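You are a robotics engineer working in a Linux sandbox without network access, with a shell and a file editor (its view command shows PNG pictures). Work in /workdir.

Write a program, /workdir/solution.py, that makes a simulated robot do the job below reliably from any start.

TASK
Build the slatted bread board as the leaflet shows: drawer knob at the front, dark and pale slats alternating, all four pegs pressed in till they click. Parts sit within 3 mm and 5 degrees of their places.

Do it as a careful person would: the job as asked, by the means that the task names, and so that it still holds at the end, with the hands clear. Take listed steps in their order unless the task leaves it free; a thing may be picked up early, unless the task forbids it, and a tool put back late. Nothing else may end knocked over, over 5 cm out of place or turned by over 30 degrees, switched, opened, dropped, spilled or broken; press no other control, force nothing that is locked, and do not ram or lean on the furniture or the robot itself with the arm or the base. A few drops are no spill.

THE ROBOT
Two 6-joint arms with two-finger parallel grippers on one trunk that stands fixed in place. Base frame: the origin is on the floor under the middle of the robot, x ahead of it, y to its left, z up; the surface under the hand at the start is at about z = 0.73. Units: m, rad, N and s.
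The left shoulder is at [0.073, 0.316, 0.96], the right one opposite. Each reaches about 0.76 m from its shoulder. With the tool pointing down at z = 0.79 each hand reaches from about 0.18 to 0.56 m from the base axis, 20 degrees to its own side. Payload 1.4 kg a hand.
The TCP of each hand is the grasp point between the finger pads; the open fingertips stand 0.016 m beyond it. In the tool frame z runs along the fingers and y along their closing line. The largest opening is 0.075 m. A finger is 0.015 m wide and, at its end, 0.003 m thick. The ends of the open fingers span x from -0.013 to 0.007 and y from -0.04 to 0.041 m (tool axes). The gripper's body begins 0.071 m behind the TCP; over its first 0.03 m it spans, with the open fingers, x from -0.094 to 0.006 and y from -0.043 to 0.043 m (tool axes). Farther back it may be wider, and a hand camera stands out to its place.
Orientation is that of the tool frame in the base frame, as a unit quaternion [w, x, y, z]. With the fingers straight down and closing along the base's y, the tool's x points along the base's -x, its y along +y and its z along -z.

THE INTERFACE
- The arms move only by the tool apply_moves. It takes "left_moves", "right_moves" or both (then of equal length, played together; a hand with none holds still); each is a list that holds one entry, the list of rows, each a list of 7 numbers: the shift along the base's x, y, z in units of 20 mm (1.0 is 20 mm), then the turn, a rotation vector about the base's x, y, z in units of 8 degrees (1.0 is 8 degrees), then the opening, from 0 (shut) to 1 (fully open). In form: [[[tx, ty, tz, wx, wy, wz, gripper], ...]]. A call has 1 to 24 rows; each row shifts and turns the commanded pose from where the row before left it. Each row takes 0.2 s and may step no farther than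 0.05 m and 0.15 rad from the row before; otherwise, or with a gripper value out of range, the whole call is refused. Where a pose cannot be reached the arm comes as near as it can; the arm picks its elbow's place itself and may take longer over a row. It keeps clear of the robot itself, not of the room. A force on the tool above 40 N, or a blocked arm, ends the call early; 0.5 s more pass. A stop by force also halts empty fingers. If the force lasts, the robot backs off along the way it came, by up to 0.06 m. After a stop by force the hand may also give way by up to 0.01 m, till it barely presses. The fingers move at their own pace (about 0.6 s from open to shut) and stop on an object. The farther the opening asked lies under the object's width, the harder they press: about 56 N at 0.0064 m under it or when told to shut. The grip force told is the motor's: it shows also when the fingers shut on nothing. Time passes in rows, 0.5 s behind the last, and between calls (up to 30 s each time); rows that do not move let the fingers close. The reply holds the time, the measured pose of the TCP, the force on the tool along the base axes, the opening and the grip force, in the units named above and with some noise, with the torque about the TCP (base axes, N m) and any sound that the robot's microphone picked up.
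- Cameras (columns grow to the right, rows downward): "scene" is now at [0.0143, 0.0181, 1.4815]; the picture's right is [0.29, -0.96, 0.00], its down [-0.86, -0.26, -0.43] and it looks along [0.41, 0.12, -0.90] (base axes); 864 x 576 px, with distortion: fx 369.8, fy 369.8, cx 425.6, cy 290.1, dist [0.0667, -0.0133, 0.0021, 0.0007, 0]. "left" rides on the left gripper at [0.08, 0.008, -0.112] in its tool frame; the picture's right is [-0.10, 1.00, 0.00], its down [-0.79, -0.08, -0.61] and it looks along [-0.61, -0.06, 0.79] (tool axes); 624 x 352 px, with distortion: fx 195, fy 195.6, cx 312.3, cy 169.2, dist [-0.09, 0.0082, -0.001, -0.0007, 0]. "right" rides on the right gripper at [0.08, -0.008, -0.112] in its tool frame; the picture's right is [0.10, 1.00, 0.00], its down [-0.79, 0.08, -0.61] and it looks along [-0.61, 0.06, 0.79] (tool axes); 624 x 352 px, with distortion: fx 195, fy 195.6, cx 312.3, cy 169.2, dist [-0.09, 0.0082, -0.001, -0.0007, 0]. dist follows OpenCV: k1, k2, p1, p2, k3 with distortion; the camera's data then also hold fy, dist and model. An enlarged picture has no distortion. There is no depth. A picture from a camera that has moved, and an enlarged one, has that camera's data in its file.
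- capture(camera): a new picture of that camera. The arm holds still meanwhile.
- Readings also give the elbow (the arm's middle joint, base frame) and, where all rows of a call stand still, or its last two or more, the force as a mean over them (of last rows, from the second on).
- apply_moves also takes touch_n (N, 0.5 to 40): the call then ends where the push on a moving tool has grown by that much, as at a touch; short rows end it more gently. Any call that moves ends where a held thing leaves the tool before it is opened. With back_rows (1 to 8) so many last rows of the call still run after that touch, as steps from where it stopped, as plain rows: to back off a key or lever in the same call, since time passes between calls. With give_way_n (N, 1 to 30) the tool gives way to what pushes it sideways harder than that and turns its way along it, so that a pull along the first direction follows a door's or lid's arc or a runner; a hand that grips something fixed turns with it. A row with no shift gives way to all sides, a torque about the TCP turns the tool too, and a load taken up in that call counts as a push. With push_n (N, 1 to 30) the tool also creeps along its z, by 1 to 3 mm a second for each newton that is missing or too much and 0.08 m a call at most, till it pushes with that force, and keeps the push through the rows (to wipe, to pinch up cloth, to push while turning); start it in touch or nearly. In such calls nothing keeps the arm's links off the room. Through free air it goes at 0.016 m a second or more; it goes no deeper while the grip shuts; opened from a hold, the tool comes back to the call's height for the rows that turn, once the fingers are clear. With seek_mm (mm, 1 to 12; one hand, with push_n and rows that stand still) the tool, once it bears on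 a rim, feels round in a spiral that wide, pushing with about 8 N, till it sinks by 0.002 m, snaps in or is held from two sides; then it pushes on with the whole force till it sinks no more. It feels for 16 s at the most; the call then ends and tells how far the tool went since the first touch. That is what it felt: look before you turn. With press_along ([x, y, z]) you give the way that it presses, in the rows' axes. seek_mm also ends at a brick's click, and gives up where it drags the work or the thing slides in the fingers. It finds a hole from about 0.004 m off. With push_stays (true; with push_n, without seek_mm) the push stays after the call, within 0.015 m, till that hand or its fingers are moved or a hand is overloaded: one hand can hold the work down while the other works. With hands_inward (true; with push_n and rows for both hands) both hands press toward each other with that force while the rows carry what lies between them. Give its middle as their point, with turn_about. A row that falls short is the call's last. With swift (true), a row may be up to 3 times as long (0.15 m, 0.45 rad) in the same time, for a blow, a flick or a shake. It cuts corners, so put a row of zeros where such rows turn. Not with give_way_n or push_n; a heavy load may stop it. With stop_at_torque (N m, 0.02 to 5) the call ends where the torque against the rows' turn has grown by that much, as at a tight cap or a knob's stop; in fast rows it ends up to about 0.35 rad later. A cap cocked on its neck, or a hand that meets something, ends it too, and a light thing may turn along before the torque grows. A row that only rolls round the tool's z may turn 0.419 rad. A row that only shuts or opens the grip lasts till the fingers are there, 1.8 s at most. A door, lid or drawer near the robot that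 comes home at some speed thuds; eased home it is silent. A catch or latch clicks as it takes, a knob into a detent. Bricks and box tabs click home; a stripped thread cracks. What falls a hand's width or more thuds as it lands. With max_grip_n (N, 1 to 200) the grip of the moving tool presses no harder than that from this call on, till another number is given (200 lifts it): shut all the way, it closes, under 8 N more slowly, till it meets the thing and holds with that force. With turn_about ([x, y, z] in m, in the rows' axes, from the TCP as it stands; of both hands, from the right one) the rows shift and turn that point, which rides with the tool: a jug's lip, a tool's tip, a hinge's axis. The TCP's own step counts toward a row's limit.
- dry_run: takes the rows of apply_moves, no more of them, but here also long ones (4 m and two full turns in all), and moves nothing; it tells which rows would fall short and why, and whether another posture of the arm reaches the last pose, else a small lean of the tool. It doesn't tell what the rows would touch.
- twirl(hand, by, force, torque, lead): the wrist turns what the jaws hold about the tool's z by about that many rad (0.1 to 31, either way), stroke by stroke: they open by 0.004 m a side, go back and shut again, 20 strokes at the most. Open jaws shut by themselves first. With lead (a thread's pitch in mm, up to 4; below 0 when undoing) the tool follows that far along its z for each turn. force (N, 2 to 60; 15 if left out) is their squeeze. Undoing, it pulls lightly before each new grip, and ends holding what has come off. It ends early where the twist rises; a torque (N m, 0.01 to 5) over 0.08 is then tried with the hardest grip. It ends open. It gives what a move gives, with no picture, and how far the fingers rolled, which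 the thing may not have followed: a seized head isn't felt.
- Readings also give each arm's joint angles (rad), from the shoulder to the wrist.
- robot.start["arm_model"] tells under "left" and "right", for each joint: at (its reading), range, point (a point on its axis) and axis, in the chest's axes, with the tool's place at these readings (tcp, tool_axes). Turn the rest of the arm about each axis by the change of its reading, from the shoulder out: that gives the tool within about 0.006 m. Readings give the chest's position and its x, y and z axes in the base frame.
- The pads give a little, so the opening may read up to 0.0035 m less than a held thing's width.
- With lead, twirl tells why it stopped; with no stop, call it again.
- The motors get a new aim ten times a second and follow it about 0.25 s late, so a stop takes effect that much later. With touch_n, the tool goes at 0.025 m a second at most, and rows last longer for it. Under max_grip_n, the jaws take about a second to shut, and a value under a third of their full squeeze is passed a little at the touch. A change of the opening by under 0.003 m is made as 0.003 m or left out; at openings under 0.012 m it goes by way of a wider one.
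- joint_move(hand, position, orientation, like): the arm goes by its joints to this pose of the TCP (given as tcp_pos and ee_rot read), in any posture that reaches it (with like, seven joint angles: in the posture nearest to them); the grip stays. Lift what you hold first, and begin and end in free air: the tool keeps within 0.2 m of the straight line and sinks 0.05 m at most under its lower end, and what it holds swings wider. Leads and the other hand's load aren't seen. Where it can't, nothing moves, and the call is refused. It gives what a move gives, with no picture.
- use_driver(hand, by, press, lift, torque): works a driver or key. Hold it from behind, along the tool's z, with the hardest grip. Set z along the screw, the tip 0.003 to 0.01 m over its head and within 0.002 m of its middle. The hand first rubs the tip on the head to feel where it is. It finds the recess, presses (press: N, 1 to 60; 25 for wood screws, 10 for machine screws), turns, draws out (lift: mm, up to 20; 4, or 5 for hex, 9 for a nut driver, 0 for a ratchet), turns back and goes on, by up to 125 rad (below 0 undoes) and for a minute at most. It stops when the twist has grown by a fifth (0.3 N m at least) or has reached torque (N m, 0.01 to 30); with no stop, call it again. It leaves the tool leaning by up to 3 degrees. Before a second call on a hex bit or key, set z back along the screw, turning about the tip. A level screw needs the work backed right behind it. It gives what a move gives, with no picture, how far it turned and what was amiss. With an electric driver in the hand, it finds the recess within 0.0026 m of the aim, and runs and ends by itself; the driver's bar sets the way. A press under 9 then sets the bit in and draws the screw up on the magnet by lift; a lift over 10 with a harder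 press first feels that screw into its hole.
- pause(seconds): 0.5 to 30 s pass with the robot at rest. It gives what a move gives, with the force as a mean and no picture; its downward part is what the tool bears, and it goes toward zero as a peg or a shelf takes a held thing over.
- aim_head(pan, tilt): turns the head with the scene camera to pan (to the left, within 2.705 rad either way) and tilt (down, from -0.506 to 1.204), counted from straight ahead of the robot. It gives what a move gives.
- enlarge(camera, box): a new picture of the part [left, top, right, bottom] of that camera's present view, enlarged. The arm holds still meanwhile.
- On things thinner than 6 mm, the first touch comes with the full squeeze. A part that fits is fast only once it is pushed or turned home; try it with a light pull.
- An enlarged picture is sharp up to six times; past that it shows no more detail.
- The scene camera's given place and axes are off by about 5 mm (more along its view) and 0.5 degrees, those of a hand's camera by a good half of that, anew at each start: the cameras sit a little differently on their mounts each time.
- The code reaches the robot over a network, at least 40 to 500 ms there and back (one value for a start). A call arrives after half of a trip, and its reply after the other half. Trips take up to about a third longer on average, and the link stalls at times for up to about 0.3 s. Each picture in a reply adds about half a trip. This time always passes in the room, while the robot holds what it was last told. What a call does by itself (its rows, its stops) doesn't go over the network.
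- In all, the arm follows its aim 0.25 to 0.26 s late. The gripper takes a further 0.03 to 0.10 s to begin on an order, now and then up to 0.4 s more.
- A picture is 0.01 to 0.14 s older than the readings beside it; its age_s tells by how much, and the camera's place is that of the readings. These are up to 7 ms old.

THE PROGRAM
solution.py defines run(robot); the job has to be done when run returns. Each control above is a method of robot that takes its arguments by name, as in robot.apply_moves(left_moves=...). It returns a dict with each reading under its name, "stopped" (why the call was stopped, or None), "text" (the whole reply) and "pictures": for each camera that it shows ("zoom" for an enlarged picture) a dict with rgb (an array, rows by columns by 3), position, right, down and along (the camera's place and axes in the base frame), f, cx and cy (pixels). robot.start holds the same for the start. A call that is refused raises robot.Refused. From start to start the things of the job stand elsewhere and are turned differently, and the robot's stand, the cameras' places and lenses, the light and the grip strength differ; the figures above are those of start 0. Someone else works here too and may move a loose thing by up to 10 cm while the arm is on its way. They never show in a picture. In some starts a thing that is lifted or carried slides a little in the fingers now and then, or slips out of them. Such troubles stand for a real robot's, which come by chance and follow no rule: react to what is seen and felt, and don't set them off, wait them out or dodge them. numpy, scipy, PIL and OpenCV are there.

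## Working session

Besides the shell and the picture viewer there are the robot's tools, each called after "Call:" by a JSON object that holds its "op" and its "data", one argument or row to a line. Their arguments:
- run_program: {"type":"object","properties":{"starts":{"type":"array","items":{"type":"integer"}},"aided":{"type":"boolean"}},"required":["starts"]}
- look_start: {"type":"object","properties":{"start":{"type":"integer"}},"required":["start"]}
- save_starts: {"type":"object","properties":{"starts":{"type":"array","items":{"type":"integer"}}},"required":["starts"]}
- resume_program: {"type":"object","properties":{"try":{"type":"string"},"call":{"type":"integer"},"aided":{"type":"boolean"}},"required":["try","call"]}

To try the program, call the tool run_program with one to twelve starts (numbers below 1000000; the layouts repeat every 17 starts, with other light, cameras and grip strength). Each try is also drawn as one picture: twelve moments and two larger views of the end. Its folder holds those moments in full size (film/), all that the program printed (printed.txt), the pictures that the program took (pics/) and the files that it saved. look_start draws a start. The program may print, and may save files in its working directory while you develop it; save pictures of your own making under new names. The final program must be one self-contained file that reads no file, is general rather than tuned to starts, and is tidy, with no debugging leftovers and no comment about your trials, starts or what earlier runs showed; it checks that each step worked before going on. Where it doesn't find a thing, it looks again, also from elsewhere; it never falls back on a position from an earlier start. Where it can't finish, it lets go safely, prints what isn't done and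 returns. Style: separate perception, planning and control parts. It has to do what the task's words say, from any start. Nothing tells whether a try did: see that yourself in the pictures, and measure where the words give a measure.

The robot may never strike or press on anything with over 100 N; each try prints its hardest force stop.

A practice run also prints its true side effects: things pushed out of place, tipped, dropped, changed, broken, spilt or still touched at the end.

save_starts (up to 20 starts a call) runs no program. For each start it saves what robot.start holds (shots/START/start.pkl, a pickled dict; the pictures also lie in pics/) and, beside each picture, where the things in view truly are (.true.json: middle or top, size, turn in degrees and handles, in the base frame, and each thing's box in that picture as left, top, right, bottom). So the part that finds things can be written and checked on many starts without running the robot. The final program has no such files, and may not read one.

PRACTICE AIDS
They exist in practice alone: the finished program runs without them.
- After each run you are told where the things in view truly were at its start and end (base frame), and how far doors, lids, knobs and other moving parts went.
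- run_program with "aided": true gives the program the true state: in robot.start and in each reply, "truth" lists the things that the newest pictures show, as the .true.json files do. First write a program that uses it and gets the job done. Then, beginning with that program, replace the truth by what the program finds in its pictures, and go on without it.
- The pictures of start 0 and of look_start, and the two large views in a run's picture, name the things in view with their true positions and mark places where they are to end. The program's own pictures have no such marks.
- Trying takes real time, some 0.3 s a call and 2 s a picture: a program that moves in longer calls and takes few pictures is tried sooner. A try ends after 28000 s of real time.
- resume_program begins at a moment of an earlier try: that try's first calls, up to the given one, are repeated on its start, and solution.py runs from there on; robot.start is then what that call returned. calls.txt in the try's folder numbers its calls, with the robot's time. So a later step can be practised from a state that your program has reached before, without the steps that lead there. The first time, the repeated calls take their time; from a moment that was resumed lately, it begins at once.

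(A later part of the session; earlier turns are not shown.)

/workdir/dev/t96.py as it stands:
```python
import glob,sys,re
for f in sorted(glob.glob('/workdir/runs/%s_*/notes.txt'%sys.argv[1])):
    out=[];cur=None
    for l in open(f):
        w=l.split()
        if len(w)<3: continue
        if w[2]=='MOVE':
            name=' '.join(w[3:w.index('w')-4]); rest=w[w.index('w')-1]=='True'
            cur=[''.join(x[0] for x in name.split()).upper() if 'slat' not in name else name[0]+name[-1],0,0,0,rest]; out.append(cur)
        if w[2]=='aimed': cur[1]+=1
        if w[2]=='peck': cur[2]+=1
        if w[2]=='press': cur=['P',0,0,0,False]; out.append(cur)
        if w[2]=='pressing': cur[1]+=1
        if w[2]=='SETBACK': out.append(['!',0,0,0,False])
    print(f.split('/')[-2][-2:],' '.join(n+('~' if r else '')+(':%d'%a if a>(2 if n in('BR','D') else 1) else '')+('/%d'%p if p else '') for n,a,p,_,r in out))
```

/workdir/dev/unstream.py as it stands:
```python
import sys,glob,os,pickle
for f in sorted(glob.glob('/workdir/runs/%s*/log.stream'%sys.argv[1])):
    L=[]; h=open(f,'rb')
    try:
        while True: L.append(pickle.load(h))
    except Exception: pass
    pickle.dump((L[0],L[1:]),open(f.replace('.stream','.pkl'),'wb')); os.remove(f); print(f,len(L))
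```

Call:
{"op": "run_program", "data": {
  "starts": [136,137,138,140,141,143,145,146,147,149,151,152],
  "aided": true
}}

```text
start 136: the program ran to its end; ended at 898 s after 621 calls; force stops 0; side effects: none; picture: runs/018_start136/film.png
truly, at the start (base frame, m): bread board base middle [0.461, 0.191, 0.741], turned -89.0 degrees; notched rail middle [0.347, -0.002, 0.755], turned -92.0 degrees; notched rail middle [0.345, -0.068, 0.755], turned -92.0 degrees; back rail middle [0.548, 0.52, 0.755], turned -90.0 degrees; crumb drawer middle [0.34, -0.2, 0.755], turned -92.0 degrees; dark slat middle [0.258, 0.52, 0.752], turned -90.0 degrees; pale slat middle [0.422, 0.52, 0.752], turned -90.0 degrees; dark slat middle [0.299, 0.52, 0.752], turned -90.0 degrees; pale slat middle [0.34, 0.52, 0.752], turned -90.0 degrees; dark slat middle [0.381, 0.52, 0.752], turned -90.0 degrees; pale slat middle [0.504, 0.52, 0.752], turned -90.0 degrees; dark slat middle [0.463, 0.52, 0.752], turned -90.0 degrees; keeper strip middle [0.489, -0.135, 0.75], turned -2.0 degrees; keeper strip middle [0.539, -0.136, 0.75], turned -2.0 degrees; locking peg middle [0.28, 0.36, 0.769], turned -90.0 degrees; locking peg middle [0.35, 0.36, 0.769], turned -90.0 degrees
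truly, at the end (base frame, m): bread board base middle [0.405, 0.17, 0.741], turned -89.0 degrees; notched rail middle [0.404, 0.258, 0.761], turned -89.0 degrees; notched rail middle [0.405, 0.082, 0.761], turned 90.0 degrees; back rail middle [0.507, 0.171, 0.761], turned 90.0 degrees; crumb drawer middle [0.387, 0.171, 0.761], turned -89.0 degrees; dark slat middle [0.483, 0.172, 0.772], turned -90.0 degrees; pale slat middle [0.404, 0.171, 0.772], turned 91.0 degrees; dark slat middle [0.431, 0.171, 0.772], turned -90.0 degrees; pale slat middle [0.456, 0.17, 0.772], turned -90.0 degrees; dark slat middle [0.378, 0.17, 0.772], turned 90.0 degrees; pale slat middle [0.352, 0.169, 0.772], turned 90.0 degrees; dark slat middle [0.326, 0.169, 0.772], turned 90.0 degrees; keeper strip middle [0.406, 0.082, 0.782], turned -89.0 degrees; keeper strip middle [0.404, 0.258, 0.782], turned 91.0 degrees; locking peg middle [0.504, 0.083, 0.769], turned -150.0 degrees; locking peg middle [0.502, 0.259, 0.768], turned -89.0 degrees
done 17 clicked 4 real 2864 MB 197

start 137: the program ran to its end; ended at 1070 s after 621 calls; force stops 0; side effects: none; picture: runs/018_start137/film.png
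truly, at the start (base frame, m): bread board base middle [0.452, 0.078, 0.741], turned -86.0 degrees; notched rail middle [0.262, 0.076, 0.747], turned 162.0 degrees; notched rail middle [0.361, -0.154, 0.755], turned -92.0 degrees; back rail middle [0.548, 0.42, 0.755], turned -90.0 degrees; crumb drawer middle [0.357, -0.286, 0.755], turned -92.0 degrees; dark slat middle [0.258, 0.42, 0.752], turned -90.0 degrees; pale slat middle [0.422, 0.42, 0.752], turned -90.0 degrees; dark slat middle [0.299, 0.42, 0.752], turned -90.0 degrees; pale slat middle [0.34, 0.42, 0.752], turned -90.0 degrees; dark slat middle [0.381, 0.42, 0.752], turned -90.0 degrees; pale slat middle [0.504, 0.42, 0.752], turned -90.0 degrees; dark slat middle [0.463, 0.42, 0.752], turned -90.0 degrees; keeper strip middle [0.506, -0.22, 0.75], turned -2.0 degrees; keeper strip middle [0.556, -0.221, 0.75], turned -2.0 degrees; locking peg middle [0.28, 0.26, 0.769], turned -90.0 degrees; locking peg middle [0.35, 0.26, 0.769], turned -90.0 degrees
truly, at the end (base frame, m): bread board base middle [0.39, 0.076, 0.741], turned -89.0 degrees; notched rail middle [0.391, -0.012, 0.761], turned 91.0 degrees; notched rail middle [0.389, 0.164, 0.761], turned -89.0 degrees; back rail middle [0.492, 0.077, 0.761], turned -89.0 degrees; crumb drawer middle [0.373, 0.075, 0.761], turned -89.0 degrees; dark slat middle [0.468, 0.078, 0.772], turned 91.0 degrees; pale slat middle [0.39, 0.077, 0.772], turned 91.0 degrees; dark slat middle [0.416, 0.077, 0.772], turned 91.0 degrees; pale slat middle [0.442, 0.078, 0.772], turned 91.0 degrees; dark slat middle [0.364, 0.077, 0.772], turned 91.0 degrees; pale slat middle [0.338, 0.076, 0.772], turned -89.0 degrees; dark slat middle [0.312, 0.076, 0.772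], turned -89.0 degrees; keeper strip middle [0.391, -0.012, 0.782], turned 91.0 degrees; keeper strip middle [0.389, 0.164, 0.782], turned 91.0 degrees; locking peg middle [0.487, 0.165, 0.768], turned -89.0 degrees; locking peg middle [0.489, -0.011, 0.768], turned -88.0 degrees
done 17 clicked 4 real 3140 MB 198

start 138: the program ran to its end; ended at 919 s after 598 calls; force stops 0; side effects: none; picture: runs/018_start138/film.png
truly, at the start (base frame, m): bread board base middle [0.447, 0.026, 0.741], turned -90.0 degrees; notched rail middle [0.348, -0.138, 0.755], turned -90.0 degrees; notched rail middle [0.332, -0.212, 0.755], turned -90.0 degrees; back rail middle [0.548, 0.37, 0.755], turned -90.0 degrees; crumb drawer middle [0.332, -0.344, 0.755], turned -90.0 degrees; dark slat middle [0.258, 0.37, 0.752], turned -90.0 degrees; pale slat middle [0.422, 0.37, 0.752], turned -90.0 degrees; dark slat middle [0.299, 0.37, 0.752], turned -90.0 degrees; pale slat middle [0.34, 0.37, 0.752], turned -90.0 degrees; dark slat middle [0.381, 0.37, 0.752], turned -90.0 degrees; pale slat middle [0.504, 0.37, 0.752], turned -90.0 degrees; dark slat middle [0.463, 0.37, 0.752], turned -90.0 degrees; keeper strip middle [0.478, -0.274, 0.75], turned 0.0 degrees; keeper strip middle [0.528, -0.273, 0.75], turned 0.0 degrees; locking peg middle [0.262, 0.207, 0.744], turned -62.0 degrees; locking peg middle [0.35, 0.21, 0.769], turned -90.0 degrees
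truly, at the end (base frame, m): bread board base middle [0.397, 0.021, 0.741], turned -88.0 degrees; notched rail middle [0.395, 0.109, 0.761], turned -88.0 degrees; notched rail middle [0.4, -0.067, 0.761], turned 92.0 degrees; back rail middle [0.499, 0.024, 0.761], turned 92.0 degrees; crumb drawer middle [0.379, 0.02, 0.761], turned -88.0 degrees; dark slat middle [0.424, 0.022, 0.772], turned 92.0 degrees; pale slat middle [0.398, 0.022, 0.772], turned -88.0 degrees; dark slat middle [0.475, 0.024, 0.772], turned 92.0 degrees; pale slat middle [0.45, 0.023, 0.772], turned -88.0 degrees; dark slat middle [0.372, 0.021, 0.772], turned -88.0 degrees; pale slat middle [0.346, 0.02, 0.772], turned -88.0 degrees; dark slat middle [0.319, 0.019, 0.772], turned -88.0 degrees; keeper strip middle [0.4, -0.067, 0.782], turned -88.0 degrees; keeper strip middle [0.395, 0.109, 0.782], turned -88.0 degrees; locking peg middle [0.302, -0.07, 0.769], turned 64.0 degrees; locking peg middle [0.498, -0.064, 0.768], turned -180.0 degrees
done 17 clicked 4 real 3009 MB 201

start 140: the program ran to its end; ended at 826 s after 598 calls; force stops 0; side effects: none; picture: runs/018_start140/film.png
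truly, at the start (base frame, m): bread board base middle [0.502, 0.183, 0.741], turned -89.0 degrees; notched rail middle [0.289, 0.087, 0.753], turned 3.0 degrees; notched rail middle [0.401, -0.052, 0.755], turned -91.0 degrees; back rail middle [0.598, 0.52, 0.755], turned -90.0 degrees; crumb drawer middle [0.377, -0.19, 0.755], turned -70.0 degrees; dark slat middle [0.308, 0.52, 0.752], turned -90.0 degrees; pale slat middle [0.478, 0.568, 0.751], turned -95.0 degrees; dark slat middle [0.349, 0.52, 0.752], turned -90.0 degrees; pale slat middle [0.39, 0.52, 0.752], turned -90.0 degrees; dark slat middle [0.431, 0.52, 0.752], turned -90.0 degrees; pale slat middle [0.554, 0.52, 0.752], turned -90.0 degrees; dark slat middle [0.513, 0.52, 0.752], turned -90.0 degrees; keeper strip middle [0.546, -0.117, 0.75], turned -1.0 degrees; keeper strip middle [0.596, -0.118, 0.75], turned -1.0 degrees; locking peg middle [0.33, 0.36, 0.769], turned -90.0 degrees; locking peg middle [0.4, 0.36, 0.769], turned -90.0 degrees
truly, at the end (base frame, m): bread board base middle [0.399, 0.177, 0.741], turned -89.0 degrees; notched rail middle [0.4, 0.089, 0.761], turned 91.0 degrees; notched rail middle [0.397, 0.266, 0.761], turned -89.0 degrees; back rail middle [0.501, 0.179, 0.761], turned 91.0 degrees; crumb drawer middle [0.381, 0.177, 0.761], turned -89.0 degrees; dark slat middle [0.476, 0.178, 0.772], turned -89.0 degrees; pale slat middle [0.399, 0.177, 0.772], turned 91.0 degrees; dark slat middle [0.425, 0.177, 0.772], turned -89.0 degrees; pale slat middle [0.451, 0.178, 0.772], turned -89.0 degrees; dark slat middle [0.373, 0.177, 0.772], turned -89.0 degrees; pale slat middle [0.347, 0.176, 0.772], turned -89.0 degrees; dark slat middle [0.32, 0.177, 0.772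], turned -89.0 degrees; keeper strip middle [0.4, 0.09, 0.782], turned -89.0 degrees; keeper strip middle [0.397, 0.265, 0.782], turned -89.0 degrees; locking peg middle [0.498, 0.091, 0.768], turned -160.0 degrees; locking peg middle [0.495, 0.267, 0.768], turned -90.0 degrees
done 17 clicked 4 real 2635 MB 196

start 141: the program ran to its end; ended at 1103 s after 684 calls; force stops 0; side effects: none; picture: runs/018_start141/film.png
truly, at the start (base frame, m): bread board base middle [0.482, 0.036, 0.741], turned -89.0 degrees; notched rail middle [0.383, -0.166, 0.755], turned -86.0 degrees; notched rail middle [0.388, -0.231, 0.755], turned -86.0 degrees; back rail middle [0.598, 0.37, 0.755], turned -90.0 degrees; crumb drawer middle [0.386, -0.355, 0.755], turned 91.0 degrees; dark slat middle [0.308, 0.37, 0.752], turned -90.0 degrees; pale slat middle [0.472, 0.37, 0.752], turned -90.0 degrees; dark slat middle [0.349, 0.37, 0.752], turned -90.0 degrees; pale slat middle [0.39, 0.37, 0.752], turned -90.0 degrees; dark slat middle [0.431, 0.37, 0.752], turned -90.0 degrees; pale slat middle [0.554, 0.37, 0.752], turned -90.0 degrees; dark slat middle [0.513, 0.37, 0.752], turned -90.0 degrees; keeper strip middle [0.538, -0.282, 0.75], turned 4.0 degrees; keeper strip middle [0.588, -0.278, 0.75], turned 4.0 degrees; locking peg middle [0.33, 0.21, 0.769], turned -90.0 degrees; locking peg middle [0.4, 0.21, 0.769], turned -90.0 degrees
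truly, at the end (base frame, m): bread board base middle [0.387, 0.016, 0.741], turned -87.0 degrees; notched rail middle [0.392, -0.072, 0.761], turned 93.0 degrees; notched rail middle [0.382, 0.104, 0.761], turned -87.0 degrees; back rail middle [0.489, 0.022, 0.761], turned 93.0 degrees; crumb drawer middle [0.369, 0.015, 0.761], turned -87.0 degrees; dark slat middle [0.465, 0.021, 0.772], turned 93.0 degrees; pale slat middle [0.388, 0.016, 0.772], turned -87.0 degrees; dark slat middle [0.413, 0.018, 0.772], turned -87.0 degrees; pale slat middle [0.439, 0.019, 0.772], turned -87.0 degrees; dark slat middle [0.362, 0.015, 0.772], turned -87.0 degrees; pale slat middle [0.336, 0.013, 0.772], turned -87.0 degrees; dark slat middle [0.309, 0.013, 0.772], turned -87.0 degrees; keeper strip middle [0.392, -0.072, 0.782], turned -87.0 degrees; keeper strip middle [0.383, 0.104, 0.782], turned -87.0 degrees; locking peg middle [0.49, -0.067, 0.768], turned -178.0 degrees; locking peg middle [0.48, 0.109, 0.768], turned -77.0 degrees
done 17 clicked 4 real 3338 MB 204

start 143: the program ran to its end; ended at 1155 s after 649 calls; force stops 0; side effects: none; picture: runs/018_start143/film.png
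truly, at the start (base frame, m): bread board base middle [0.503, 0.141, 0.741], turned -90.0 degrees; notched rail middle [0.398, -0.052, 0.755], turned -90.0 degrees; notched rail middle [0.398, -0.118, 0.755], turned -90.0 degrees; back rail middle [0.606, 0.483, 0.755], turned -90.0 degrees; crumb drawer middle [0.398, -0.25, 0.755], turned -90.0 degrees; dark slat middle [0.316, 0.483, 0.752], turned -90.0 degrees; pale slat middle [0.48, 0.483, 0.752], turned -90.0 degrees; dark slat middle [0.357, 0.483, 0.752], turned -90.0 degrees; pale slat middle [0.398, 0.483, 0.752], turned -90.0 degrees; dark slat middle [0.439, 0.483, 0.752], turned -90.0 degrees; pale slat middle [0.562, 0.483, 0.752], turned -90.0 degrees; dark slat middle [0.521, 0.483, 0.752], turned -90.0 degrees; keeper strip middle [0.544, -0.18, 0.75], turned 0.0 degrees; keeper strip middle [0.594, -0.18, 0.75], turned 0.0 degrees; locking peg middle [0.338, 0.323, 0.769], turned -90.0 degrees; locking peg middle [0.422, 0.314, 0.744], turned 49.0 degrees
truly, at the end (base frame, m): bread board base middle [0.4, 0.129, 0.741], turned -89.0 degrees; notched rail middle [0.402, 0.041, 0.761], turned 91.0 degrees; notched rail middle [0.398, 0.217, 0.761], turned -89.0 degrees; back rail middle [0.502, 0.131, 0.761], turned 92.0 degrees; crumb drawer middle [0.382, 0.13, 0.761], turned -88.0 degrees; dark slat middle [0.477, 0.131, 0.772], turned 91.0 degrees; pale slat middle [0.399, 0.129, 0.772], turned 91.0 degrees; dark slat middle [0.426, 0.129, 0.772], turned 91.0 degrees; pale slat middle [0.452, 0.129, 0.772], turned 91.0 degrees; dark slat middle [0.374, 0.129, 0.772], turned 91.0 degrees; pale slat middle [0.348, 0.128, 0.772], turned -89.0 degrees; dark slat middle [0.322, 0.127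, 0.772], turned -89.0 degrees; keeper strip middle [0.401, 0.041, 0.782], turned -89.0 degrees; keeper strip middle [0.398, 0.216, 0.782], turned 91.0 degrees; locking peg middle [0.5, 0.043, 0.768], turned -54.0 degrees; locking peg middle [0.304, 0.038, 0.768], turned 62.0 degrees
done 17 clicked 4 real 3524 MB 201

start 145: the program ran to its end; ended at 923 s after 620 calls; force stops 0; side effects: none; picture: runs/018_start145/film.png
truly, at the start (base frame, m): bread board base middle [0.446, 0.089, 0.741], turned -92.0 degrees; notched rail middle [0.258, 0.076, 0.747], turned 179.0 degrees; notched rail middle [0.352, -0.168, 0.755], turned -90.0 degrees; back rail middle [0.548, 0.42, 0.755], turned -90.0 degrees; crumb drawer middle [0.352, -0.3, 0.755], turned -90.0 degrees; dark slat middle [0.258, 0.42, 0.752], turned -90.0 degrees; pale slat middle [0.422, 0.42, 0.752], turned -90.0 degrees; dark slat middle [0.299, 0.42, 0.752], turned -90.0 degrees; pale slat middle [0.34, 0.42, 0.752], turned -90.0 degrees; dark slat middle [0.381, 0.42, 0.752], turned -90.0 degrees; pale slat middle [0.504, 0.42, 0.752], turned -90.0 degrees; dark slat middle [0.463, 0.42, 0.752], turned -90.0 degrees; keeper strip middle [0.498, -0.23, 0.75], turned 0.0 degrees; keeper strip middle [0.548, -0.23, 0.75], turned 0.0 degrees; locking peg middle [0.28, 0.26, 0.769], turned -90.0 degrees; locking peg middle [0.35, 0.26, 0.769], turned -90.0 degrees
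truly, at the end (base frame, m): bread board base middle [0.399, 0.069, 0.741], turned -89.0 degrees; notched rail middle [0.401, -0.019, 0.761], turned 91.0 degrees; notched rail middle [0.397, 0.157, 0.761], turned -89.0 degrees; back rail middle [0.501, 0.071, 0.761], turned 92.0 degrees; crumb drawer middle [0.38, 0.069, 0.761], turned -88.0 degrees; dark slat middle [0.477, 0.071, 0.772], turned 91.0 degrees; pale slat middle [0.398, 0.069, 0.772], turned -89.0 degrees; dark slat middle [0.425, 0.07, 0.772], turned 91.0 degrees; pale slat middle [0.451, 0.07, 0.772], turned 92.0 degrees; dark slat middle [0.373, 0.069, 0.772], turned 91.0 degrees; pale slat middle [0.347, 0.068, 0.772], turned -89.0 degrees; dark slat middle [0.321, 0.067, 0.772], turned -89.0 degrees; keeper strip middle [0.401, -0.019, 0.782], turned -89.0 degrees; keeper strip middle [0.397, 0.157, 0.782], turned -89.0 degrees; locking peg middle [0.499, -0.017, 0.768], turned -38.0 degrees; locking peg middle [0.495, 0.159, 0.768], turned -89.0 degrees
done 17 clicked 4 real 3177 MB 199

start 146: the program ran to its end; ended at 963 s after 685 calls; force stops 0; side effects: none; picture: runs/018_start146/film.png
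truly, at the start (base frame, m): bread board base middle [0.489, 0.031, 0.741], turned -92.0 degrees; notched rail middle [0.378, -0.142, 0.755], turned -90.0 degrees; notched rail middle [0.377, -0.208, 0.755], turned -90.0 degrees; back rail middle [0.598, 0.37, 0.755], turned -90.0 degrees; crumb drawer middle [0.377, -0.34, 0.755], turned -90.0 degrees; dark slat middle [0.308, 0.37, 0.752], turned -90.0 degrees; pale slat middle [0.472, 0.37, 0.752], turned -90.0 degrees; dark slat middle [0.349, 0.37, 0.752], turned -90.0 degrees; pale slat middle [0.39, 0.37, 0.752], turned -90.0 degrees; dark slat middle [0.431, 0.37, 0.752], turned -90.0 degrees; pale slat middle [0.554, 0.37, 0.752], turned -90.0 degrees; dark slat middle [0.513, 0.37, 0.752], turned -90.0 degrees; keeper strip middle [0.523, -0.27, 0.75], turned 0.0 degrees; keeper strip middle [0.573, -0.27, 0.75], turned 0.0 degrees; locking peg middle [0.352, 0.191, 0.744], turned -83.0 degrees; locking peg middle [0.397, 0.195, 0.744], turned -10.0 degrees
truly, at the end (base frame, m): bread board base middle [0.4, 0.029, 0.741], turned -88.0 degrees; notched rail middle [0.402, -0.059, 0.761], turned 92.0 degrees; notched rail middle [0.397, 0.117, 0.761], turned -88.0 degrees; back rail middle [0.501, 0.032, 0.761], turned 92.0 degrees; crumb drawer middle [0.38, 0.028, 0.761], turned -88.0 degrees; dark slat middle [0.478, 0.032, 0.772], turned 92.0 degrees; pale slat middle [0.4, 0.028, 0.772], turned -88.0 degrees; dark slat middle [0.426, 0.029, 0.772], turned -88.0 degrees; pale slat middle [0.452, 0.03, 0.772], turned -88.0 degrees; dark slat middle [0.374, 0.027, 0.772], turned -88.0 degrees; pale slat middle [0.347, 0.027, 0.772], turned -88.0 degrees; dark slat middle [0.321, 0.027, 0.772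], turned -88.0 degrees; keeper strip middle [0.402, -0.059, 0.782], turned 92.0 degrees; keeper strip middle [0.397, 0.117, 0.782], turned -88.0 degrees; locking peg middle [0.495, 0.12, 0.768], turned -117.0 degrees; locking peg middle [0.304, -0.062, 0.768], turned 53.0 degrees
done 17 clicked 4 real 3116 MB 209

start 147: the program ran to its end; ended at 910 s after 621 calls; force stops 0; side effects: none; picture: runs/018_start147/film.png
truly, at the start (base frame, m): bread board base middle [0.453, -0.024, 0.741], turned -93.0 degrees; notched rail middle [0.323, -0.205, 0.755], turned -90.0 degrees; notched rail middle [0.323, -0.271, 0.755], turned -90.0 degrees; back rail middle [0.548, 0.32, 0.755], turned -90.0 degrees; crumb drawer middle [0.317, -0.397, 0.755], turned 92.0 degrees; dark slat middle [0.258, 0.32, 0.752], turned -90.0 degrees; pale slat middle [0.422, 0.32, 0.752], turned -90.0 degrees; dark slat middle [0.299, 0.32, 0.752], turned -90.0 degrees; pale slat middle [0.34, 0.32, 0.752], turned -90.0 degrees; dark slat middle [0.381, 0.32, 0.752], turned -90.0 degrees; pale slat middle [0.504, 0.32, 0.752], turned -90.0 degrees; dark slat middle [0.463, 0.32, 0.752], turned -90.0 degrees; keeper strip middle [0.47, -0.332, 0.75], turned 0.0 degrees; keeper strip middle [0.52, -0.332, 0.75], turned 0.0 degrees; locking peg middle [0.28, 0.16, 0.769], turned -90.0 degrees; locking peg middle [0.35, 0.16, 0.769], turned -90.0 degrees
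truly, at the end (base frame, m): bread board base middle [0.392, -0.03, 0.741], turned -92.0 degrees; notched rail middle [0.394, 0.058, 0.761], turned -92.0 degrees; notched rail middle [0.389, -0.118, 0.761], turned 88.0 degrees; back rail middle [0.494, -0.034, 0.761], turned 88.0 degrees; crumb drawer middle [0.373, -0.03, 0.761], turned -92.0 degrees; dark slat middle [0.47, -0.032, 0.772], turned 88.0 degrees; pale slat middle [0.392, -0.03, 0.772], turned -92.0 degrees; dark slat middle [0.418, -0.031, 0.772], turned -92.0 degrees; pale slat middle [0.444, -0.031, 0.772], turned -92.0 degrees; dark slat middle [0.366, -0.028, 0.772], turned -92.0 degrees; pale slat middle [0.34, -0.028, 0.772], turned -92.0 degrees; dark slat middle [0.314, -0.028, 0.772], turned -92.0 degrees; keeper strip middle [0.388, -0.118, 0.782], turned -92.0 degrees; keeper strip middle [0.394, 0.058, 0.783], turned 88.0 degrees; locking peg middle [0.493, 0.055, 0.768], turned -80.0 degrees; locking peg middle [0.486, -0.121, 0.768], turned -93.0 degrees
done 17 clicked 4 real 2864 MB 199

start 149: the program ran to its end; ended at 935 s after 649 calls; force stops 0; side effects: none; picture: runs/018_start149/film.png
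truly, at the start (base frame, m): bread board base middle [0.544, -0.02, 0.741], turned -82.0 degrees; notched rail middle [0.431, -0.205, 0.755], turned -86.0 degrees; notched rail middle [0.435, -0.271, 0.755], turned -86.0 degrees; back rail middle [0.649, 0.331, 0.755], turned -89.0 degrees; crumb drawer middle [0.444, -0.403, 0.755], turned -86.0 degrees; dark slat middle [0.359, 0.325, 0.752], turned -89.0 degrees; pale slat middle [0.523, 0.329, 0.752], turned -89.0 degrees; dark slat middle [0.4, 0.326, 0.752], turned -89.0 degrees; pale slat middle [0.441, 0.327, 0.752], turned -89.0 degrees; dark slat middle [0.482, 0.328, 0.752], turned -89.0 degrees; pale slat middle [0.605, 0.33, 0.752], turned -89.0 degrees; dark slat middle [0.564, 0.329, 0.752], turned -89.0 degrees; keeper strip middle [0.585, -0.323, 0.75], turned 4.0 degrees; keeper strip middle [0.635, -0.32, 0.75], turned 4.0 degrees; locking peg middle [0.385, 0.165, 0.769], turned -89.0 degrees; locking peg middle [0.455, 0.167, 0.769], turned -89.0 degrees
truly, at the end (base frame, m): bread board base middle [0.403, -0.027, 0.741], turned -85.0 degrees; notched rail middle [0.396, 0.061, 0.761], turned -85.0 degrees; notched rail middle [0.411, -0.114, 0.761], turned 95.0 degrees; back rail middle [0.506, -0.018, 0.761], turned 95.0 degrees; crumb drawer middle [0.386, -0.029, 0.761], turned -85.0 degrees; dark slat middle [0.481, -0.02, 0.772], turned -85.0 degrees; pale slat middle [0.404, -0.027, 0.772], turned 95.0 degrees; dark slat middle [0.429, -0.024, 0.772], turned -85.0 degrees; pale slat middle [0.456, -0.023, 0.772], turned -85.0 degrees; dark slat middle [0.377, -0.029, 0.772], turned -85.0 degrees; pale slat middle [0.352, -0.031, 0.772], turned -85.0 degrees; dark slat middle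 [0.326, -0.032, 0.772], turned -85.0 degrees; keeper strip middle [0.411, -0.115, 0.782], turned -85.0 degrees; keeper strip middle [0.396, 0.061, 0.782], turned 95.0 degrees; locking peg middle [0.508, -0.106, 0.768], turned -84.0 degrees; locking peg middle [0.494, 0.069, 0.768], turned -94.0 degrees
done 17 clicked 4 real 3106 MB 200

start 151: the program ran to its end; ended at 1085 s after 687 calls; force stops 0; side effects: none; picture: runs/018_start151/film.png
truly, at the start (base frame, m): bread board base middle [0.45, 0.031, 0.741], turned -92.0 degrees; notched rail middle [0.333, -0.147, 0.755], turned -92.0 degrees; notched rail middle [0.331, -0.213, 0.755], turned -92.0 degrees; back rail middle [0.546, 0.381, 0.755], turned -89.0 degrees; crumb drawer middle [0.327, -0.345, 0.755], turned -92.0 degrees; dark slat middle [0.256, 0.376, 0.752], turned -89.0 degrees; pale slat middle [0.42, 0.379, 0.752], turned -89.0 degrees; dark slat middle [0.297, 0.377, 0.752], turned -89.0 degrees; pale slat middle [0.338, 0.377, 0.752], turned -89.0 degrees; dark slat middle [0.379, 0.378, 0.752], turned -89.0 degrees; pale slat middle [0.502, 0.38, 0.752], turned -89.0 degrees; dark slat middle [0.461, 0.379, 0.752], turned -89.0 degrees; keeper strip middle [0.475, -0.28, 0.75], turned -2.0 degrees; keeper strip middle [0.525, -0.281, 0.75], turned -2.0 degrees; locking peg middle [0.281, 0.238, 0.744], turned -176.0 degrees; locking peg middle [0.351, 0.218, 0.769], turned -89.0 degrees
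truly, at the end (base frame, m): bread board base middle [0.395, 0.025, 0.741], turned -89.0 degrees; notched rail middle [0.397, -0.063, 0.761], turned 91.0 degrees; notched rail middle [0.393, 0.113, 0.761], turned -89.0 degrees; back rail middle [0.497, 0.027, 0.761], turned 92.0 degrees; crumb drawer middle [0.375, 0.025, 0.761], turned -88.0 degrees; dark slat middle [0.422, 0.026, 0.772], turned 91.0 degrees; pale slat middle [0.395, 0.025, 0.772], turned -89.0 degrees; dark slat middle [0.473, 0.027, 0.772], turned 91.0 degrees; pale slat middle [0.448, 0.026, 0.772], turned -89.0 degrees; dark slat middle [0.369, 0.024, 0.772], turned -89.0 degrees; pale slat middle [0.344, 0.024, 0.772], turned -89.0 degrees; dark slat middle [0.317, 0.024, 0.772], turned -89.0 degrees; keeper strip middle [0.397, -0.063, 0.782], turned -89.0 degrees; keeper strip middle [0.394, 0.113, 0.782], turned -89.0 degrees; locking peg middle [0.299, -0.065, 0.768], turned 31.0 degrees; locking peg middle [0.495, -0.061, 0.768], turned -177.0 degrees
done 17 clicked 4 real 3248 MB 204

start 152: the program ran to its end; ended at 1143 s after 701 calls; force stops 0; side effects: none; picture: runs/018_start152/film.png
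truly, at the start (base frame, m): bread board base middle [0.433, 0.149, 0.741], turned -89.0 degrees; notched rail middle [0.33, -0.05, 0.755], turned -85.0 degrees; notched rail middle [0.336, -0.115, 0.755], turned -85.0 degrees; back rail middle [0.555, 0.481, 0.755], turned -91.0 degrees; crumb drawer middle [0.347, -0.247, 0.755], turned -85.0 degrees; dark slat middle [0.265, 0.485, 0.752], turned -91.0 degrees; pale slat middle [0.429, 0.483, 0.752], turned -91.0 degrees; dark slat middle [0.306, 0.485, 0.752], turned -91.0 degrees; pale slat middle [0.347, 0.484, 0.752], turned -91.0 degrees; dark slat middle [0.388, 0.484, 0.752], turned -91.0 degrees; pale slat middle [0.511, 0.482, 0.752], turned -91.0 degrees; dark slat middle [0.47, 0.482, 0.752], turned -91.0 degrees; keeper strip middle [0.486, -0.164, 0.75], turned 5.0 degrees; keeper strip middle [0.536, -0.16, 0.75], turned 5.0 degrees; locking peg middle [0.276, 0.345, 0.744], turned 7.0 degrees; locking peg middle [0.347, 0.303, 0.744], turned -2.0 degrees
truly, at the end (base frame, m): bread board base middle [0.404, 0.13, 0.741], turned -87.0 degrees; notched rail middle [0.399, 0.217, 0.761], turned -87.0 degrees; notched rail middle [0.408, 0.012, 0.742], turned 127.0 degrees; back rail middle [0.506, 0.134, 0.761], turned 93.0 degrees; crumb drawer middle [0.387, 0.129, 0.761], turned -87.0 degrees; dark slat middle [0.48, 0.133, 0.77], turned 92.0 degrees; pale slat middle [0.404, 0.122, 0.77], turned 93.0 degrees; dark slat middle [0.429, 0.131, 0.77], turned 93.0 degrees; pale slat middle [0.456, 0.126, 0.77], turned 93.0 degrees; dark slat middle [0.378, 0.121, 0.77], turned 93.0 degrees; pale slat middle [0.351, 0.122, 0.77], turned 93.0 degrees; dark slat middle [0.325, 0.121, 0.77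], turned 93.0 degrees; keeper strip middle [0.436, -0.08, 0.742], turned -55.0 degrees; keeper strip middle [0.405, 0.043, 0.78], turned 92.0 degrees; locking peg middle [0.524, -0.024, 0.768], turned 91.0 degrees; locking peg middle [0.502, 0.046, 0.775], turned -76.0 degrees
Stopped, because a peg has been moved. Not done: right keeper, left keeper, back right peg, front right peg, front left peg, pressing the back right peg, pressing the back left peg, pressing the front right peg, pressing the front left peg.
done 13 clicked 0 real 3475 MB 202
```

```bash
cd /workdir && python3 dev/unstream.py 018 >/dev/null; grep -H "SETBACK\|STOP\|pivoted\|blocked" runs/018_*/notes.txt | cut -c10-130; cd dev; python3 t96.py 018; grep -v "try\|look?" ../runs/018_start152/notes.txt | awk '$1>=430' | cut -c1-150 | head -190
```

```text
start136/notes.txt:271 416 pivoted [ 2.3 -1.1  9.9  1.2 -1.2  1.7]
start137/notes.txt:501 870 STOP stopped in row 22 (left hand): the held thing left the tool; the commanded pose is now th
start137/notes.txt:501 870 SETBACK the peg slipped out of the fingers
start141/notes.txt:237 390 pivoted [0.2 0.3 4.4 0.4 0.3 7.5]
start145/notes.txt:243 378 pivoted [-0.9 -0.4  5.8 -0.1 -0.4  2.7]
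start145/notes.txt:300 476 pivoted [1.5 0.2 7.8 0.3 0.1 3.6]
start146/notes.txt:57 86 SETBACK a pose was out of reach
start146/notes.txt:129 186 SETBACK a part isn't in its place
start149/notes.txt:193 277 pivoted [-2.8 -7.2 12.9 -5.4 -6.2 31.7]
start151/notes.txt:200 320 pivoted [-1.1 -0.7  9.  -2.9 -0.7  9.5]
start151/notes.txt:548 868 STOP stopped in row 7 (left hand): the held thing left the tool; the commanded pose is now the
start151/notes.txt:548 868 SETBACK the peg slipped out of the fingers
start152/notes.txt:260 436 SETBACK a part isn't in its place
start152/notes.txt:453 778 blocked 6.60
start152/notes.txt:498 839 STOP stopped in row 5 (left hand): the force on the tool changed by as much as was asked; the 
start152/notes.txt:648 1041 SETBACK the keeper isn't where it was
start152/notes.txt:653 1054 SETBACK something holds the right hand back
start152/notes.txt:658 1062 SETBACK something holds the right hand back
start152/notes.txt:697 1131 SETBACK a peg has been moved
36 RR~ RR LR BR D d7 d5 d3 d1 p6:2 p4 p2 RK LK~ LK BRP/2 BLP/2 FRP/1 FLP~ FLP/2 P:3 P:4 P:5 P:6
37 RR LR BR D d7 d5 d3 d1 p6 p4 p2 RK LK~ LK BRP/2 BLP/2 FRP/2 FLP~ ! FLP/2 P:3 P:4 P:4 P:6
38 RR~ RR LR BR D d7 d5 d3 d1 p6 p4 p2 RK LK BRP/2 BLP/2 FRP~ FRP/1 FLP~ FLP/2 P:3 P:4 P:4 P:6
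40 LR RR BR D d7:2 d5 d3 d1 p6 p4 p2 RK LK~ LK BRP/2 BLP/2 FRP/2 FLP/1 P:3 P:4 P:5 P:7
41 RR~ RR LR~ LR BR D d7 d5:2 d3 d1 p6 p4 p2 RK LK~ LK BRP:2/2 BLP/2 FRP/2 FLP~ FLP/2 P:4 P:4 P:4 P:5
43 RR~ RR LR:2 BR D d7 d5 d3 d1 p6 p4 p2 RK LK~ LK BRP/2 BLP/2 FRP~ FRP/2 FLP~ FLP/2 P:5 P:4 P:5 P:6
45 RR LR BR D d7 d5 d3 d1:2 p6 p4:3 p2 RK LK BRP/2 BLP/2 FRP/2 FLP~ FLP/2 P:3 P:4 P:4 P:6
46 RR~ RR LR ! LR~ LR ! LR BR D d7 d5 d3 d1 p6 p4 p2 RK LK BRP/2 BLP~ BLP/2 FRP~ FRP/2 FLP~ FLP/2 P:4 P:4 P:4 P:6
47 RR~ LR RR~ RR BR D d7 d5 d3 d1 p6 p4 p2 RK LK BRP/2 BLP/2 FRP/1 FLP~ FLP/2 P:4 P:4 P:4 P:5
49 RR~ LR:2 RR~ RR BR D:3 d7 d5 d3 d1 p6 p4 p2 RK~ RK LK~ LK BRP/1 BLP/2 FRP/2 FLP/2 P:4 P:4 P:5 P:4
51 RR~ LR RR~ RR BR D d7:2 d5 d3 d1 p6 p4 p2 RK LK BRP/2 BLP/2 FRP~ FRP/2 FLP~ FLP ! FLP~ FLP/2 P:4 P:4 P:4 P:5
52 RR LR BR D d7 d5 d3:2 d1 ! d7 p6 p4 p2 RK LK~ LK BRP~ BRP:2/2 BLP~ BLP/4 FRP~ FRP:2/7 ! ! ! RK LK !
431 734 held 1.00 [28] [ 0.1 -0.   0.  -0.  -0.3  0. ]
434 740 MOVE back right peg left 4.25 0 False w 16.00 p 50.00
437 749 seen peg 1.00 1.00 [-0.7  0.   1.4 -0.  -1.  -0. ]
439 751 seen peg 0.96 0.96 [-0.3  0.  -0.   0.  -0.1 -0. ]
441 754 shut 14.40 [-0.7 -0.1 -0.5 -0.2  0.1 -0.2]
443 756 held 0.96 [23] [ 0.6 -0.1 -0.3 -0.  -0.4 -0. ]
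446 768 seen base 0.86 0.86 [-0.1 -0.3 -0.  -0.   0.  -0. ]
447 768 second [   0.8 1316. ] [-0.3  0.   0.8]
447 768 seen keeper 0.93 0.93 [-1.2  0.3 -0.   0.  -0.  -0.1]
447 768 held 0.88 [25 33] [ 0.5 -0.3  0.6  0.1  1.  -0.1]
450 771 second [   0.8 1307. ] [-0.3  0.   0.8]
450 771 seen keeper 0.86 0.86 [-0.7  0.3 -0.  -0.   0.   0. ]
450 771 held 0.88 [56 34] [ 0.6  0.1  0.5  0.1  0.9 -0. ]
452 774 aimed [-0.3  0.2  0. ]
453 778 blocked 6.60
456 782 seen base 0.76 0.77 [ 0.8  0.2 -0.  -0.  -0.  -0.1]
457 782 second [   0.8 1292. ] [ 0.4 -0.1  0.9]
457 782 seen keeper 0.90 0.89 [-2.6 -0.7 -0.  -0.   0.   1. ]
457 782 held 0.96 [23 29] [-1.3 -0.2 -0.2 -0.   0.5 -0. ]
460 785 second [   0.8 1268. ] [ 0.4 -0.1  1. ]
460 785 seen keeper 0.86 0.87 [-0.7  0.1 -0.  -0.  -0.   0.4]
460 785 held 0.86 [53 28] [ 0.1  0.2  0.3 -0.2 -0.8  0. ]
463 789 aimed [ 0.4 -1.  -0.1]
464 794 felt [ 0.3  0.7 19.9]
465 794 gate 23.50 [-0.6  0.9 19.9]
468 796 second [   0.8 1308. ] [ 0.4 -0.1  1. ]
468 796 seen keeper 0.75 0.75 [-2.3 -1.1 -0.  -0.  -0.   0.8]
468 796 refit [  0.9 152. ] [ 2.8  0.  -0. ]
468 796 peck [0.3 0. ] hole [-10.   -1.3] gap [-0.3  1.8] play [0. 0.]
473 800 second [   0.8 1296. ] [ 0.3 -0.1  1.4]
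473 800 seen keeper 0.86 0.86 [ 0.8  0.8 -0.   0.   0.  -1.4]
473 800 refit [  0.9 155. ] [ 1.4  0.6 -0.6]
473 800 peck [0.3 0. ] hole [-4.4  0.2] gap [-0.5  3.6] play [0.5 0. ]
477 806 dip [88.9 96.7 49.3] 0.00 [-0.6  0.4  0.8]
478 807 dip [89.6 96.6 48.4] 1.29 [0.3 0.3 0.4]
479 808 dip [90.1 97.8 45.4] 0.50 [-0.3  0.4  0.9]
480 809 dip [90.  97.4 43.5] 0.79 [-0.4  0.3  0.3]
480 809 felt [-0.5 -2.1 13.5]
481 809 gate 16.00 [-0.1 -0.  13.4]
485 814 depth 0.74 [88.  98.  34.6]
485 814 MOVE back left peg left 10.69 0 True w 16.00 p 65.00
487 823 seen peg 0.90 0.90 [-0.2  0.  -0.3  0.   0.  -0. ]
489 825 seen peg 0.60 0.60 [-0.3  0.  -0.2  0.  -0.1 -0. ]
492 830 shut 14.40 [ 0.3 -0.   0.4  0.  -0.1  0. ]
494 832 held 0.95 [22] [ 1.5 -0.2  0.1 -0.   0.8 -0.1]
496 835 held 0.95 [21] [ 0.  -0.   0.1 -0.   0.4 -0. ]
498 839 STOP stopped in row 5 (left hand): the force on the tool changed by as much as was asked; the c
500 842 MOVE back left peg left 4.25 0 False w 16.00 p 50.00
503 851 seen peg 1.00 1.00 [1.9 0.  1.8 0.  1.5 0. ]
505 853 seen peg 0.96 0.96 [ 0.1  0.   0.  -0.   0.1  0. ]
507 856 shut 14.40 [ 0.3  0.8 -0.3 -0.1 -0.  -0.1]
509 858 held 0.96 [23] [-0.6 -0.5 -0.2 -0.1 -0.3  0.4]
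511 864 seen base 0.86 0.85 [-0.8  0.1  0.   0.  -0.   0.1]
512 864 second [   0.8 1268. ] [ 0.1 -0.3  0.4]
512 864 seen keeper 0.94 0.95 [-0.1  0.5 -0.   0.   0.  -0.3]
512 864 held 0.96 [27 25] [-0.3 -0.   0.9  0.   0.6 -0. ]
516 868 second [   0.8 1231. ] [ 0.1 -0.3  0.3]
516 868 seen keeper 0.94 0.94 [ 0.1 -0.  -0.   0.   0.   0.1]
516 868 held 0.84 [49 21] [ 0.   0.2  0.5  0.1  0.4 -0. ]
517 870 aimed [ 0.1 -0.2  0.8]
518 875 felt [ 1.2 -0.7 19.5]
519 875 gate 23.20 [ 1.9 -1.7 19.6]
522 876 second [   0.8 1118. ] [ 0.1 -0.3 -0.3]
522 876 seen keeper 0.82 0.82 [-1.2 -2.1 -0.   0.   0.  -0.6]
522 876 refit [  0.9 154. ] [ 0.2 -0.6 -0. ]
522 876 peck [0.3 0. ] hole [2.6 1.3] gap [-1.6 -0.1] play [0. 0.]
527 881 second [   0.8 1113. ] [ 0.1 -0.3 -0.1]
527 881 seen keeper 0.83 0.83 [ 0.   0.4 -0.   0.   0.  -0.1]
527 881 refit [  0.8 157. ] [-0.2 -0.5 -0. ]
527 881 peck [0.3 0. ] hole [3.  1.4] gap [-0.8 -1.3] play [-0.4 -0.2]
529 885 dip [-88.8  98.9  49.2] 0.00 [ 0. -2.  4.]
530 886 dip [-88.7  99.   48.9] 1.93 [-1.7 -1.1  4.3]
534 888 second [   0.8 1119. ] [ 0.1 -0.3 -0.1]
534 888 seen keeper 0.89 0.90 [ 1.8  0.8 -0.   0.   0.   0.4]
534 888 refit [  0.9 153. ] [-1.2  0.1  0.1]
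534 888 peck [0.3 0. ] hole [1.5 0.5] gap [-0.8 -0.8] play [-0.4 -0.3]
538 892 second [   0.8 1129. ] [ 0.2 -0.3 -0.1]
538 892 seen keeper 0.88 0.89 [ 0.2  0.4 -0.   0.   0.   0. ]
538 892 refit [  0.9 154. ] [-0.2 -0.4 -0. ]
538 892 peck [0.3 0. ] hole [1.6 0.6] gap [-1.6 -1. ] play [-0.4 -0.3]
540 895 dip [-88.   99.5  50. ] 0.00 [-0.9  0.8 -0.7]
541 896 dip [-88.2  99.3  47.3] -0.51 [-0.5 -0.8  0.7]
542 898 dip [-88.2  98.4  45.3] -0.30 [-1.3  0.5 -0.3]
543 899 dip [-88.3  98.5  42.1] -1.32 [0.  0.6 0.4]
543 899 felt [ 0.4  0.4 12.1]
544 899 gate 16.00 [ 0.6 -1.1 12.5]
548 904 depth 0.65 [-88.   98.   31.9]
548 904 MOVE front right peg left 10.35 0 True w 16.00 p 105.00
550 910 seen peg 0.95 0.95 [ 0.1  0.  -0.2 -0.   0.2 -0. ]
552 913 seen peg 0.93 0.90 [ 0.2  0.   0.1 -0.1 -0.1 -0. ]
554 916 shut 14.40 [-0.  -0.4 -0.1  0.   0.1 -0.2]
556 918 held 0.76 [37] [ 0.6 -0.1 -0.3  0.   0.2 -0.1]
558 924 held 0.78 [40] [ 0.1 -0.1  0.1 -0.   0.  -0. ]
561 929 MOVE front right peg right 4.25 0 False w 16.00 p 50.00
564 939 seen peg 1.00 1.00 [ 0.6  0.  -1.3  0.   0.2 -0. ]
566 942 seen peg 0.95 0.95 [ 0.1  0.  -0.3  0.   0.1 -0. ]
568 945 shut 14.60 [ 0.3 -0.4 -1.1 -0.1 -0.  -0. ]
570 947 held 0.96 [24] [ 1.8  0.  -0.2  0.  -0.1 -0. ]
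573 954 seen base 0.78 0.79 [ 0.7  0.6 -0.  -0.   0.   0.2]
574 954 second [   0.7 1173. ] [ 0.6 -0.5  0.7]
574 954 seen keeper 0.95 0.95 [-1.5 -0.5 -0.  -0.  -0.  -0.5]
574 954 held 0.92 [24  0] [ 0.1 -0.   1.5  0.1  0.2 -0. ]
577 958 second [   0.7 1169. ] [ 0.6 -0.5  0.6]
577 958 seen keeper 0.90 0.90 [-0.3  0.  -0.   0.  -0.   0.1]
577 958 held 0.85 [53  0] [0.  0.1 0.2 0.  0.5 0. ]
578 961 aimed [-0.1 -0.2 -0.3]
579 965 felt [-0.4  1.8 20.7]
580 965 gate 23.20 [ 1.5  2.2 18.6]
584 968 second [   0.8 1348. ] [ 0.5 -0.6  0.8]
584 968 seen keeper 0.91 0.91 [-1.7  1.9  0.   0.  -0.  -0.7]
584 968 refit [ 0.9 38. ] [ 1.8 -0.9  0. ]
584 968 peck [0.3 0. ] hole [-8.8  0.8] gap [-0.   0.8] play [0. 0.]
588 973 second [   0.8 1407. ] [ 0.5 -0.6  0.9]
588 973 seen keeper 0.93 0.92 [ 2.7  1.4  0.   0.  -0.   2. ]
588 973 refit [ 0.9 51. ] [ 0.8 -1.2  0.1]
588 973 peck [0.3 0. ] hole [-1.8  0.8] gap [-0.1  0.9] play [ 0.5 -0. ]
592 979 dip [ 88.  -97.3  49.4] 0.00 [-1.4 -0.6  2.4]
593 980 dip [ 86.5 -96.   49.2] 2.06 [-2.  -1.2  3.6]
597 982 second [   0.8 1419. ] [ 0.5 -0.4  1. ]
597 982 seen keeper 0.49 0.49 [-0.6  2.7  0.   0.  -0.   0.3]
597 982 refit [ 0.8 46. ] [ 0.9 -2.  -0.2]
597 982 peck [0.3 0. ] hole [-1.4  1.5] gap [0.  0.3] play [ 0.4 -0.2]
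602 987 second [   0.8 1423. ] [ 0.4 -0.2  1.2]
602 987 seen keeper 0.58 0.58 [-0.7  2.7  0.  -0.  -0.   0.1]
602 987 refit [ 0.6 50. ] [ 1.3 -2.3 -0.3]
602 987 peck [0.3 0. ] hole [-1.1  1.9] gap [-0.1  1.6] play [ 0.5 -0.2]
606 994 dip [ 88.6 -95.2  50. ] 0.00 [-2.1 -0.7  0.5]
607 995 dip [ 87.4 -94.9  49.2] 1.38 [-3.3 -1.5  3.3]
608 996 dip [ 84.3 -92.2  48.9] 3.29 [-2.4 -1.1  5. ]
612 998 second [   0.8 1426. ] [ 0.5 -0.2  0.7]
612 998 seen keeper 0.92 0.92 [-0.7  2.2  0.  -0.   0.   0.9]
612 998 refit [ 0.5 47. ] [2.2 0.6 0.5]
612 998 peck [1.7 0. ] hole [-0.2  4.1] gap [-2.2  0. ] play [ 0.3 -0.4]
617 1004 second [   0.8 1426. ] [ 0.5 -0.2  0.7]
617 1004 seen keeper 0.96 0.96 [ 2.3 -2.  -0.   0.  -0.   1.5]
620 1009 seen base 0.71 0.71 [ 0.4  0.2 -0.  -0.   0.   0.1]
621 1009 second [   0.8 1511. ] [ 1.  -0.4  0.9]
621 1009 seen keeper 0.40 0.40 [-2.7  1.3  0.  -0.  -0.  -0.6]
621 1009 held 0.61 [23 18] [-0.7 -0.1 -0.9 -0.1  3.4 -0. ]
621 1009 slid? 0.73 [23 14] [-0.6  0.1 -1.1 -1.   6.9 -0.5]
625 1014 second [   0.8 1505. ] [ 0.8 -0.3  1.1]
625 1014 seen keeper 0.46 0.44 [-0.5 -0.6  0.  -0.   0.  -0.9]
625 1014 held 0.78 [59 26] [-1.6  0.   0.3  0.2  1.7  0.1]
628 1019 aimed [-2.1  0.9 -1.3]
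629 1023 felt [ 0.2  0.1 21.4]
630 1023 gate 23.50 [ 0.6  1.  22.5]
632 1023 second [   0.8 1450. ] [ 0.9 -0.2  1. ]
632 1023 seen keeper 0.80 0.80 [-0.8  0.6  0.   0.   0.   0.1]
632 1023 refit [ 0.8 46. ] [ 2.2 -0.2  0.1]
632 1023 peck [0.3 0. ] hole [0.8 3.2] gap [-1.3  0.1] play [0. 0.]
637 1029 second [   0.8 1431. ] [ 1.  -0.2  0.6]
637 1029 seen keeper 0.69 0.69 [-1.4 -0.2  0.   0.   0.  -0.3]
637 1029 refit [ 0.9 42. ] [1.2 1.  0.2]
637 1029 peck [0.3 0. ] hole [0.2 3.9] gap [-2.2 -1.3] play [-0.2 -0.5]
641 1035 dip [ 83.9 -92.1  51.6] 0.00 [-3.2 -0.1  1.6]
642 1036 dip [ 83.6 -92.2  50.2] 0.80 [-3.6  0.2  1.7]
643 1038 dip [ 82.9 -91.1  48.3] 1.05 [-4.3 -0.4  4.6]
644 1039 dip [ 81.8 -90.2  48.4] 3.41 [-1.9  1.2  1.7]
648 1041 second [   0.8 1443. ] [ 0.9 -0.2  0.7]
648 1041 seen keeper 0.38 0.37 [-1.   1.   0.  -0.   0.  -0.3]
648 1041 seen keeper 0.37 0.34 [-1.   1.1  0.  -0.   0.  -0.3]
648 1041 SETBACK the keeper isn't where it was
652 1052 held 0.11 [27] [ 0.2 -0.  -0.  -0.   0.  -0. ]
652 1052 slid? 0.19 [27] [ 0.8 -0.  -5.  -0.   0.3  0.6]
653 1054 SETBACK something holds the right hand back
657 1060 held 0.18 [28] [-0.3 -0.  -0.   0.   0.  -0. ]
657 1060 slid? 0.22 [23] [-0.8  0.  -4.2  0.   0.2 -1.1]
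658 1062 SETBACK something holds the right hand back
662 1067 held 0.14 [28] [-0.2 -0.  -0.1  0.   0.  -0. ]
662 1067 slid? 0.21 [24] [-0.5 -0.1 -5.9 -0.  -1.3  0.3]
672 1080 board 0.68 [-2.8  1.   0.   0.  -0.   0.7] [-1.7  1.8  1. ]
672 1080 check drawer 0.81 [ 2.5 -1.3 -1.2]
672 1080 check keeper 0.25 [ 2.9  1.7 -2.1]
672 1080 check keeper 0.83 [-3.  -0.8 -1.8]
672 1080 depth 0.17 [88.  98.   6.5]
672 1080 depth 0.69 [-88.   98.   31.5]
672 1080 gone keeper [  0.2 345. ] 0 [413.6  53.  782.8]
672 1080 gone keeper [  0.8 231. ] 0 [395.3 227.7 782.7]
672 1080 gone peg [ 0.2 49. ] 0 [505.9  63.3 768.1]
672 1080 gone peg [ 0.3 66. ] 0 [349.2 -55.3 744.3]
672 1080 found keeper [433.7 -68.9 742.5] 125.87 [-0.   0.  57.3]
672 1080 found peg [544.9 -13.8 736. ] -96.28 [  0.3 -57.1   4.7]
672 1080 found peg [376.7 -95.8 743.3] 35.31 [ -1.2 -57.2   2. ]
672 1080 MOVE right keeper left 0.00 0 False w 24.00 p 0.00
674 1097 seen keeper 0.78 0.78 [-0.  -0.1 -0.   0.  -0.   0.1]
676 1099 seen keeper 0.79 0.80 [-0.1 -0.4 -0.   0.  -0.  -0.2]
678 1103 shut 23.20 [ 0.2  0.1  0.   0.1  0.2 -0.1]
680 1105 held 0.76 [37] [ 1.3 -0.1  0.8 -0.1  1.2  0.9]
682 1109 seen base 0.76 0.76 [ 1.6 -2.6 -0.   0.   0.  -1.7]
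683 1109 second [  0.7 895. ] [-0.7 -1.  -1. ]
```

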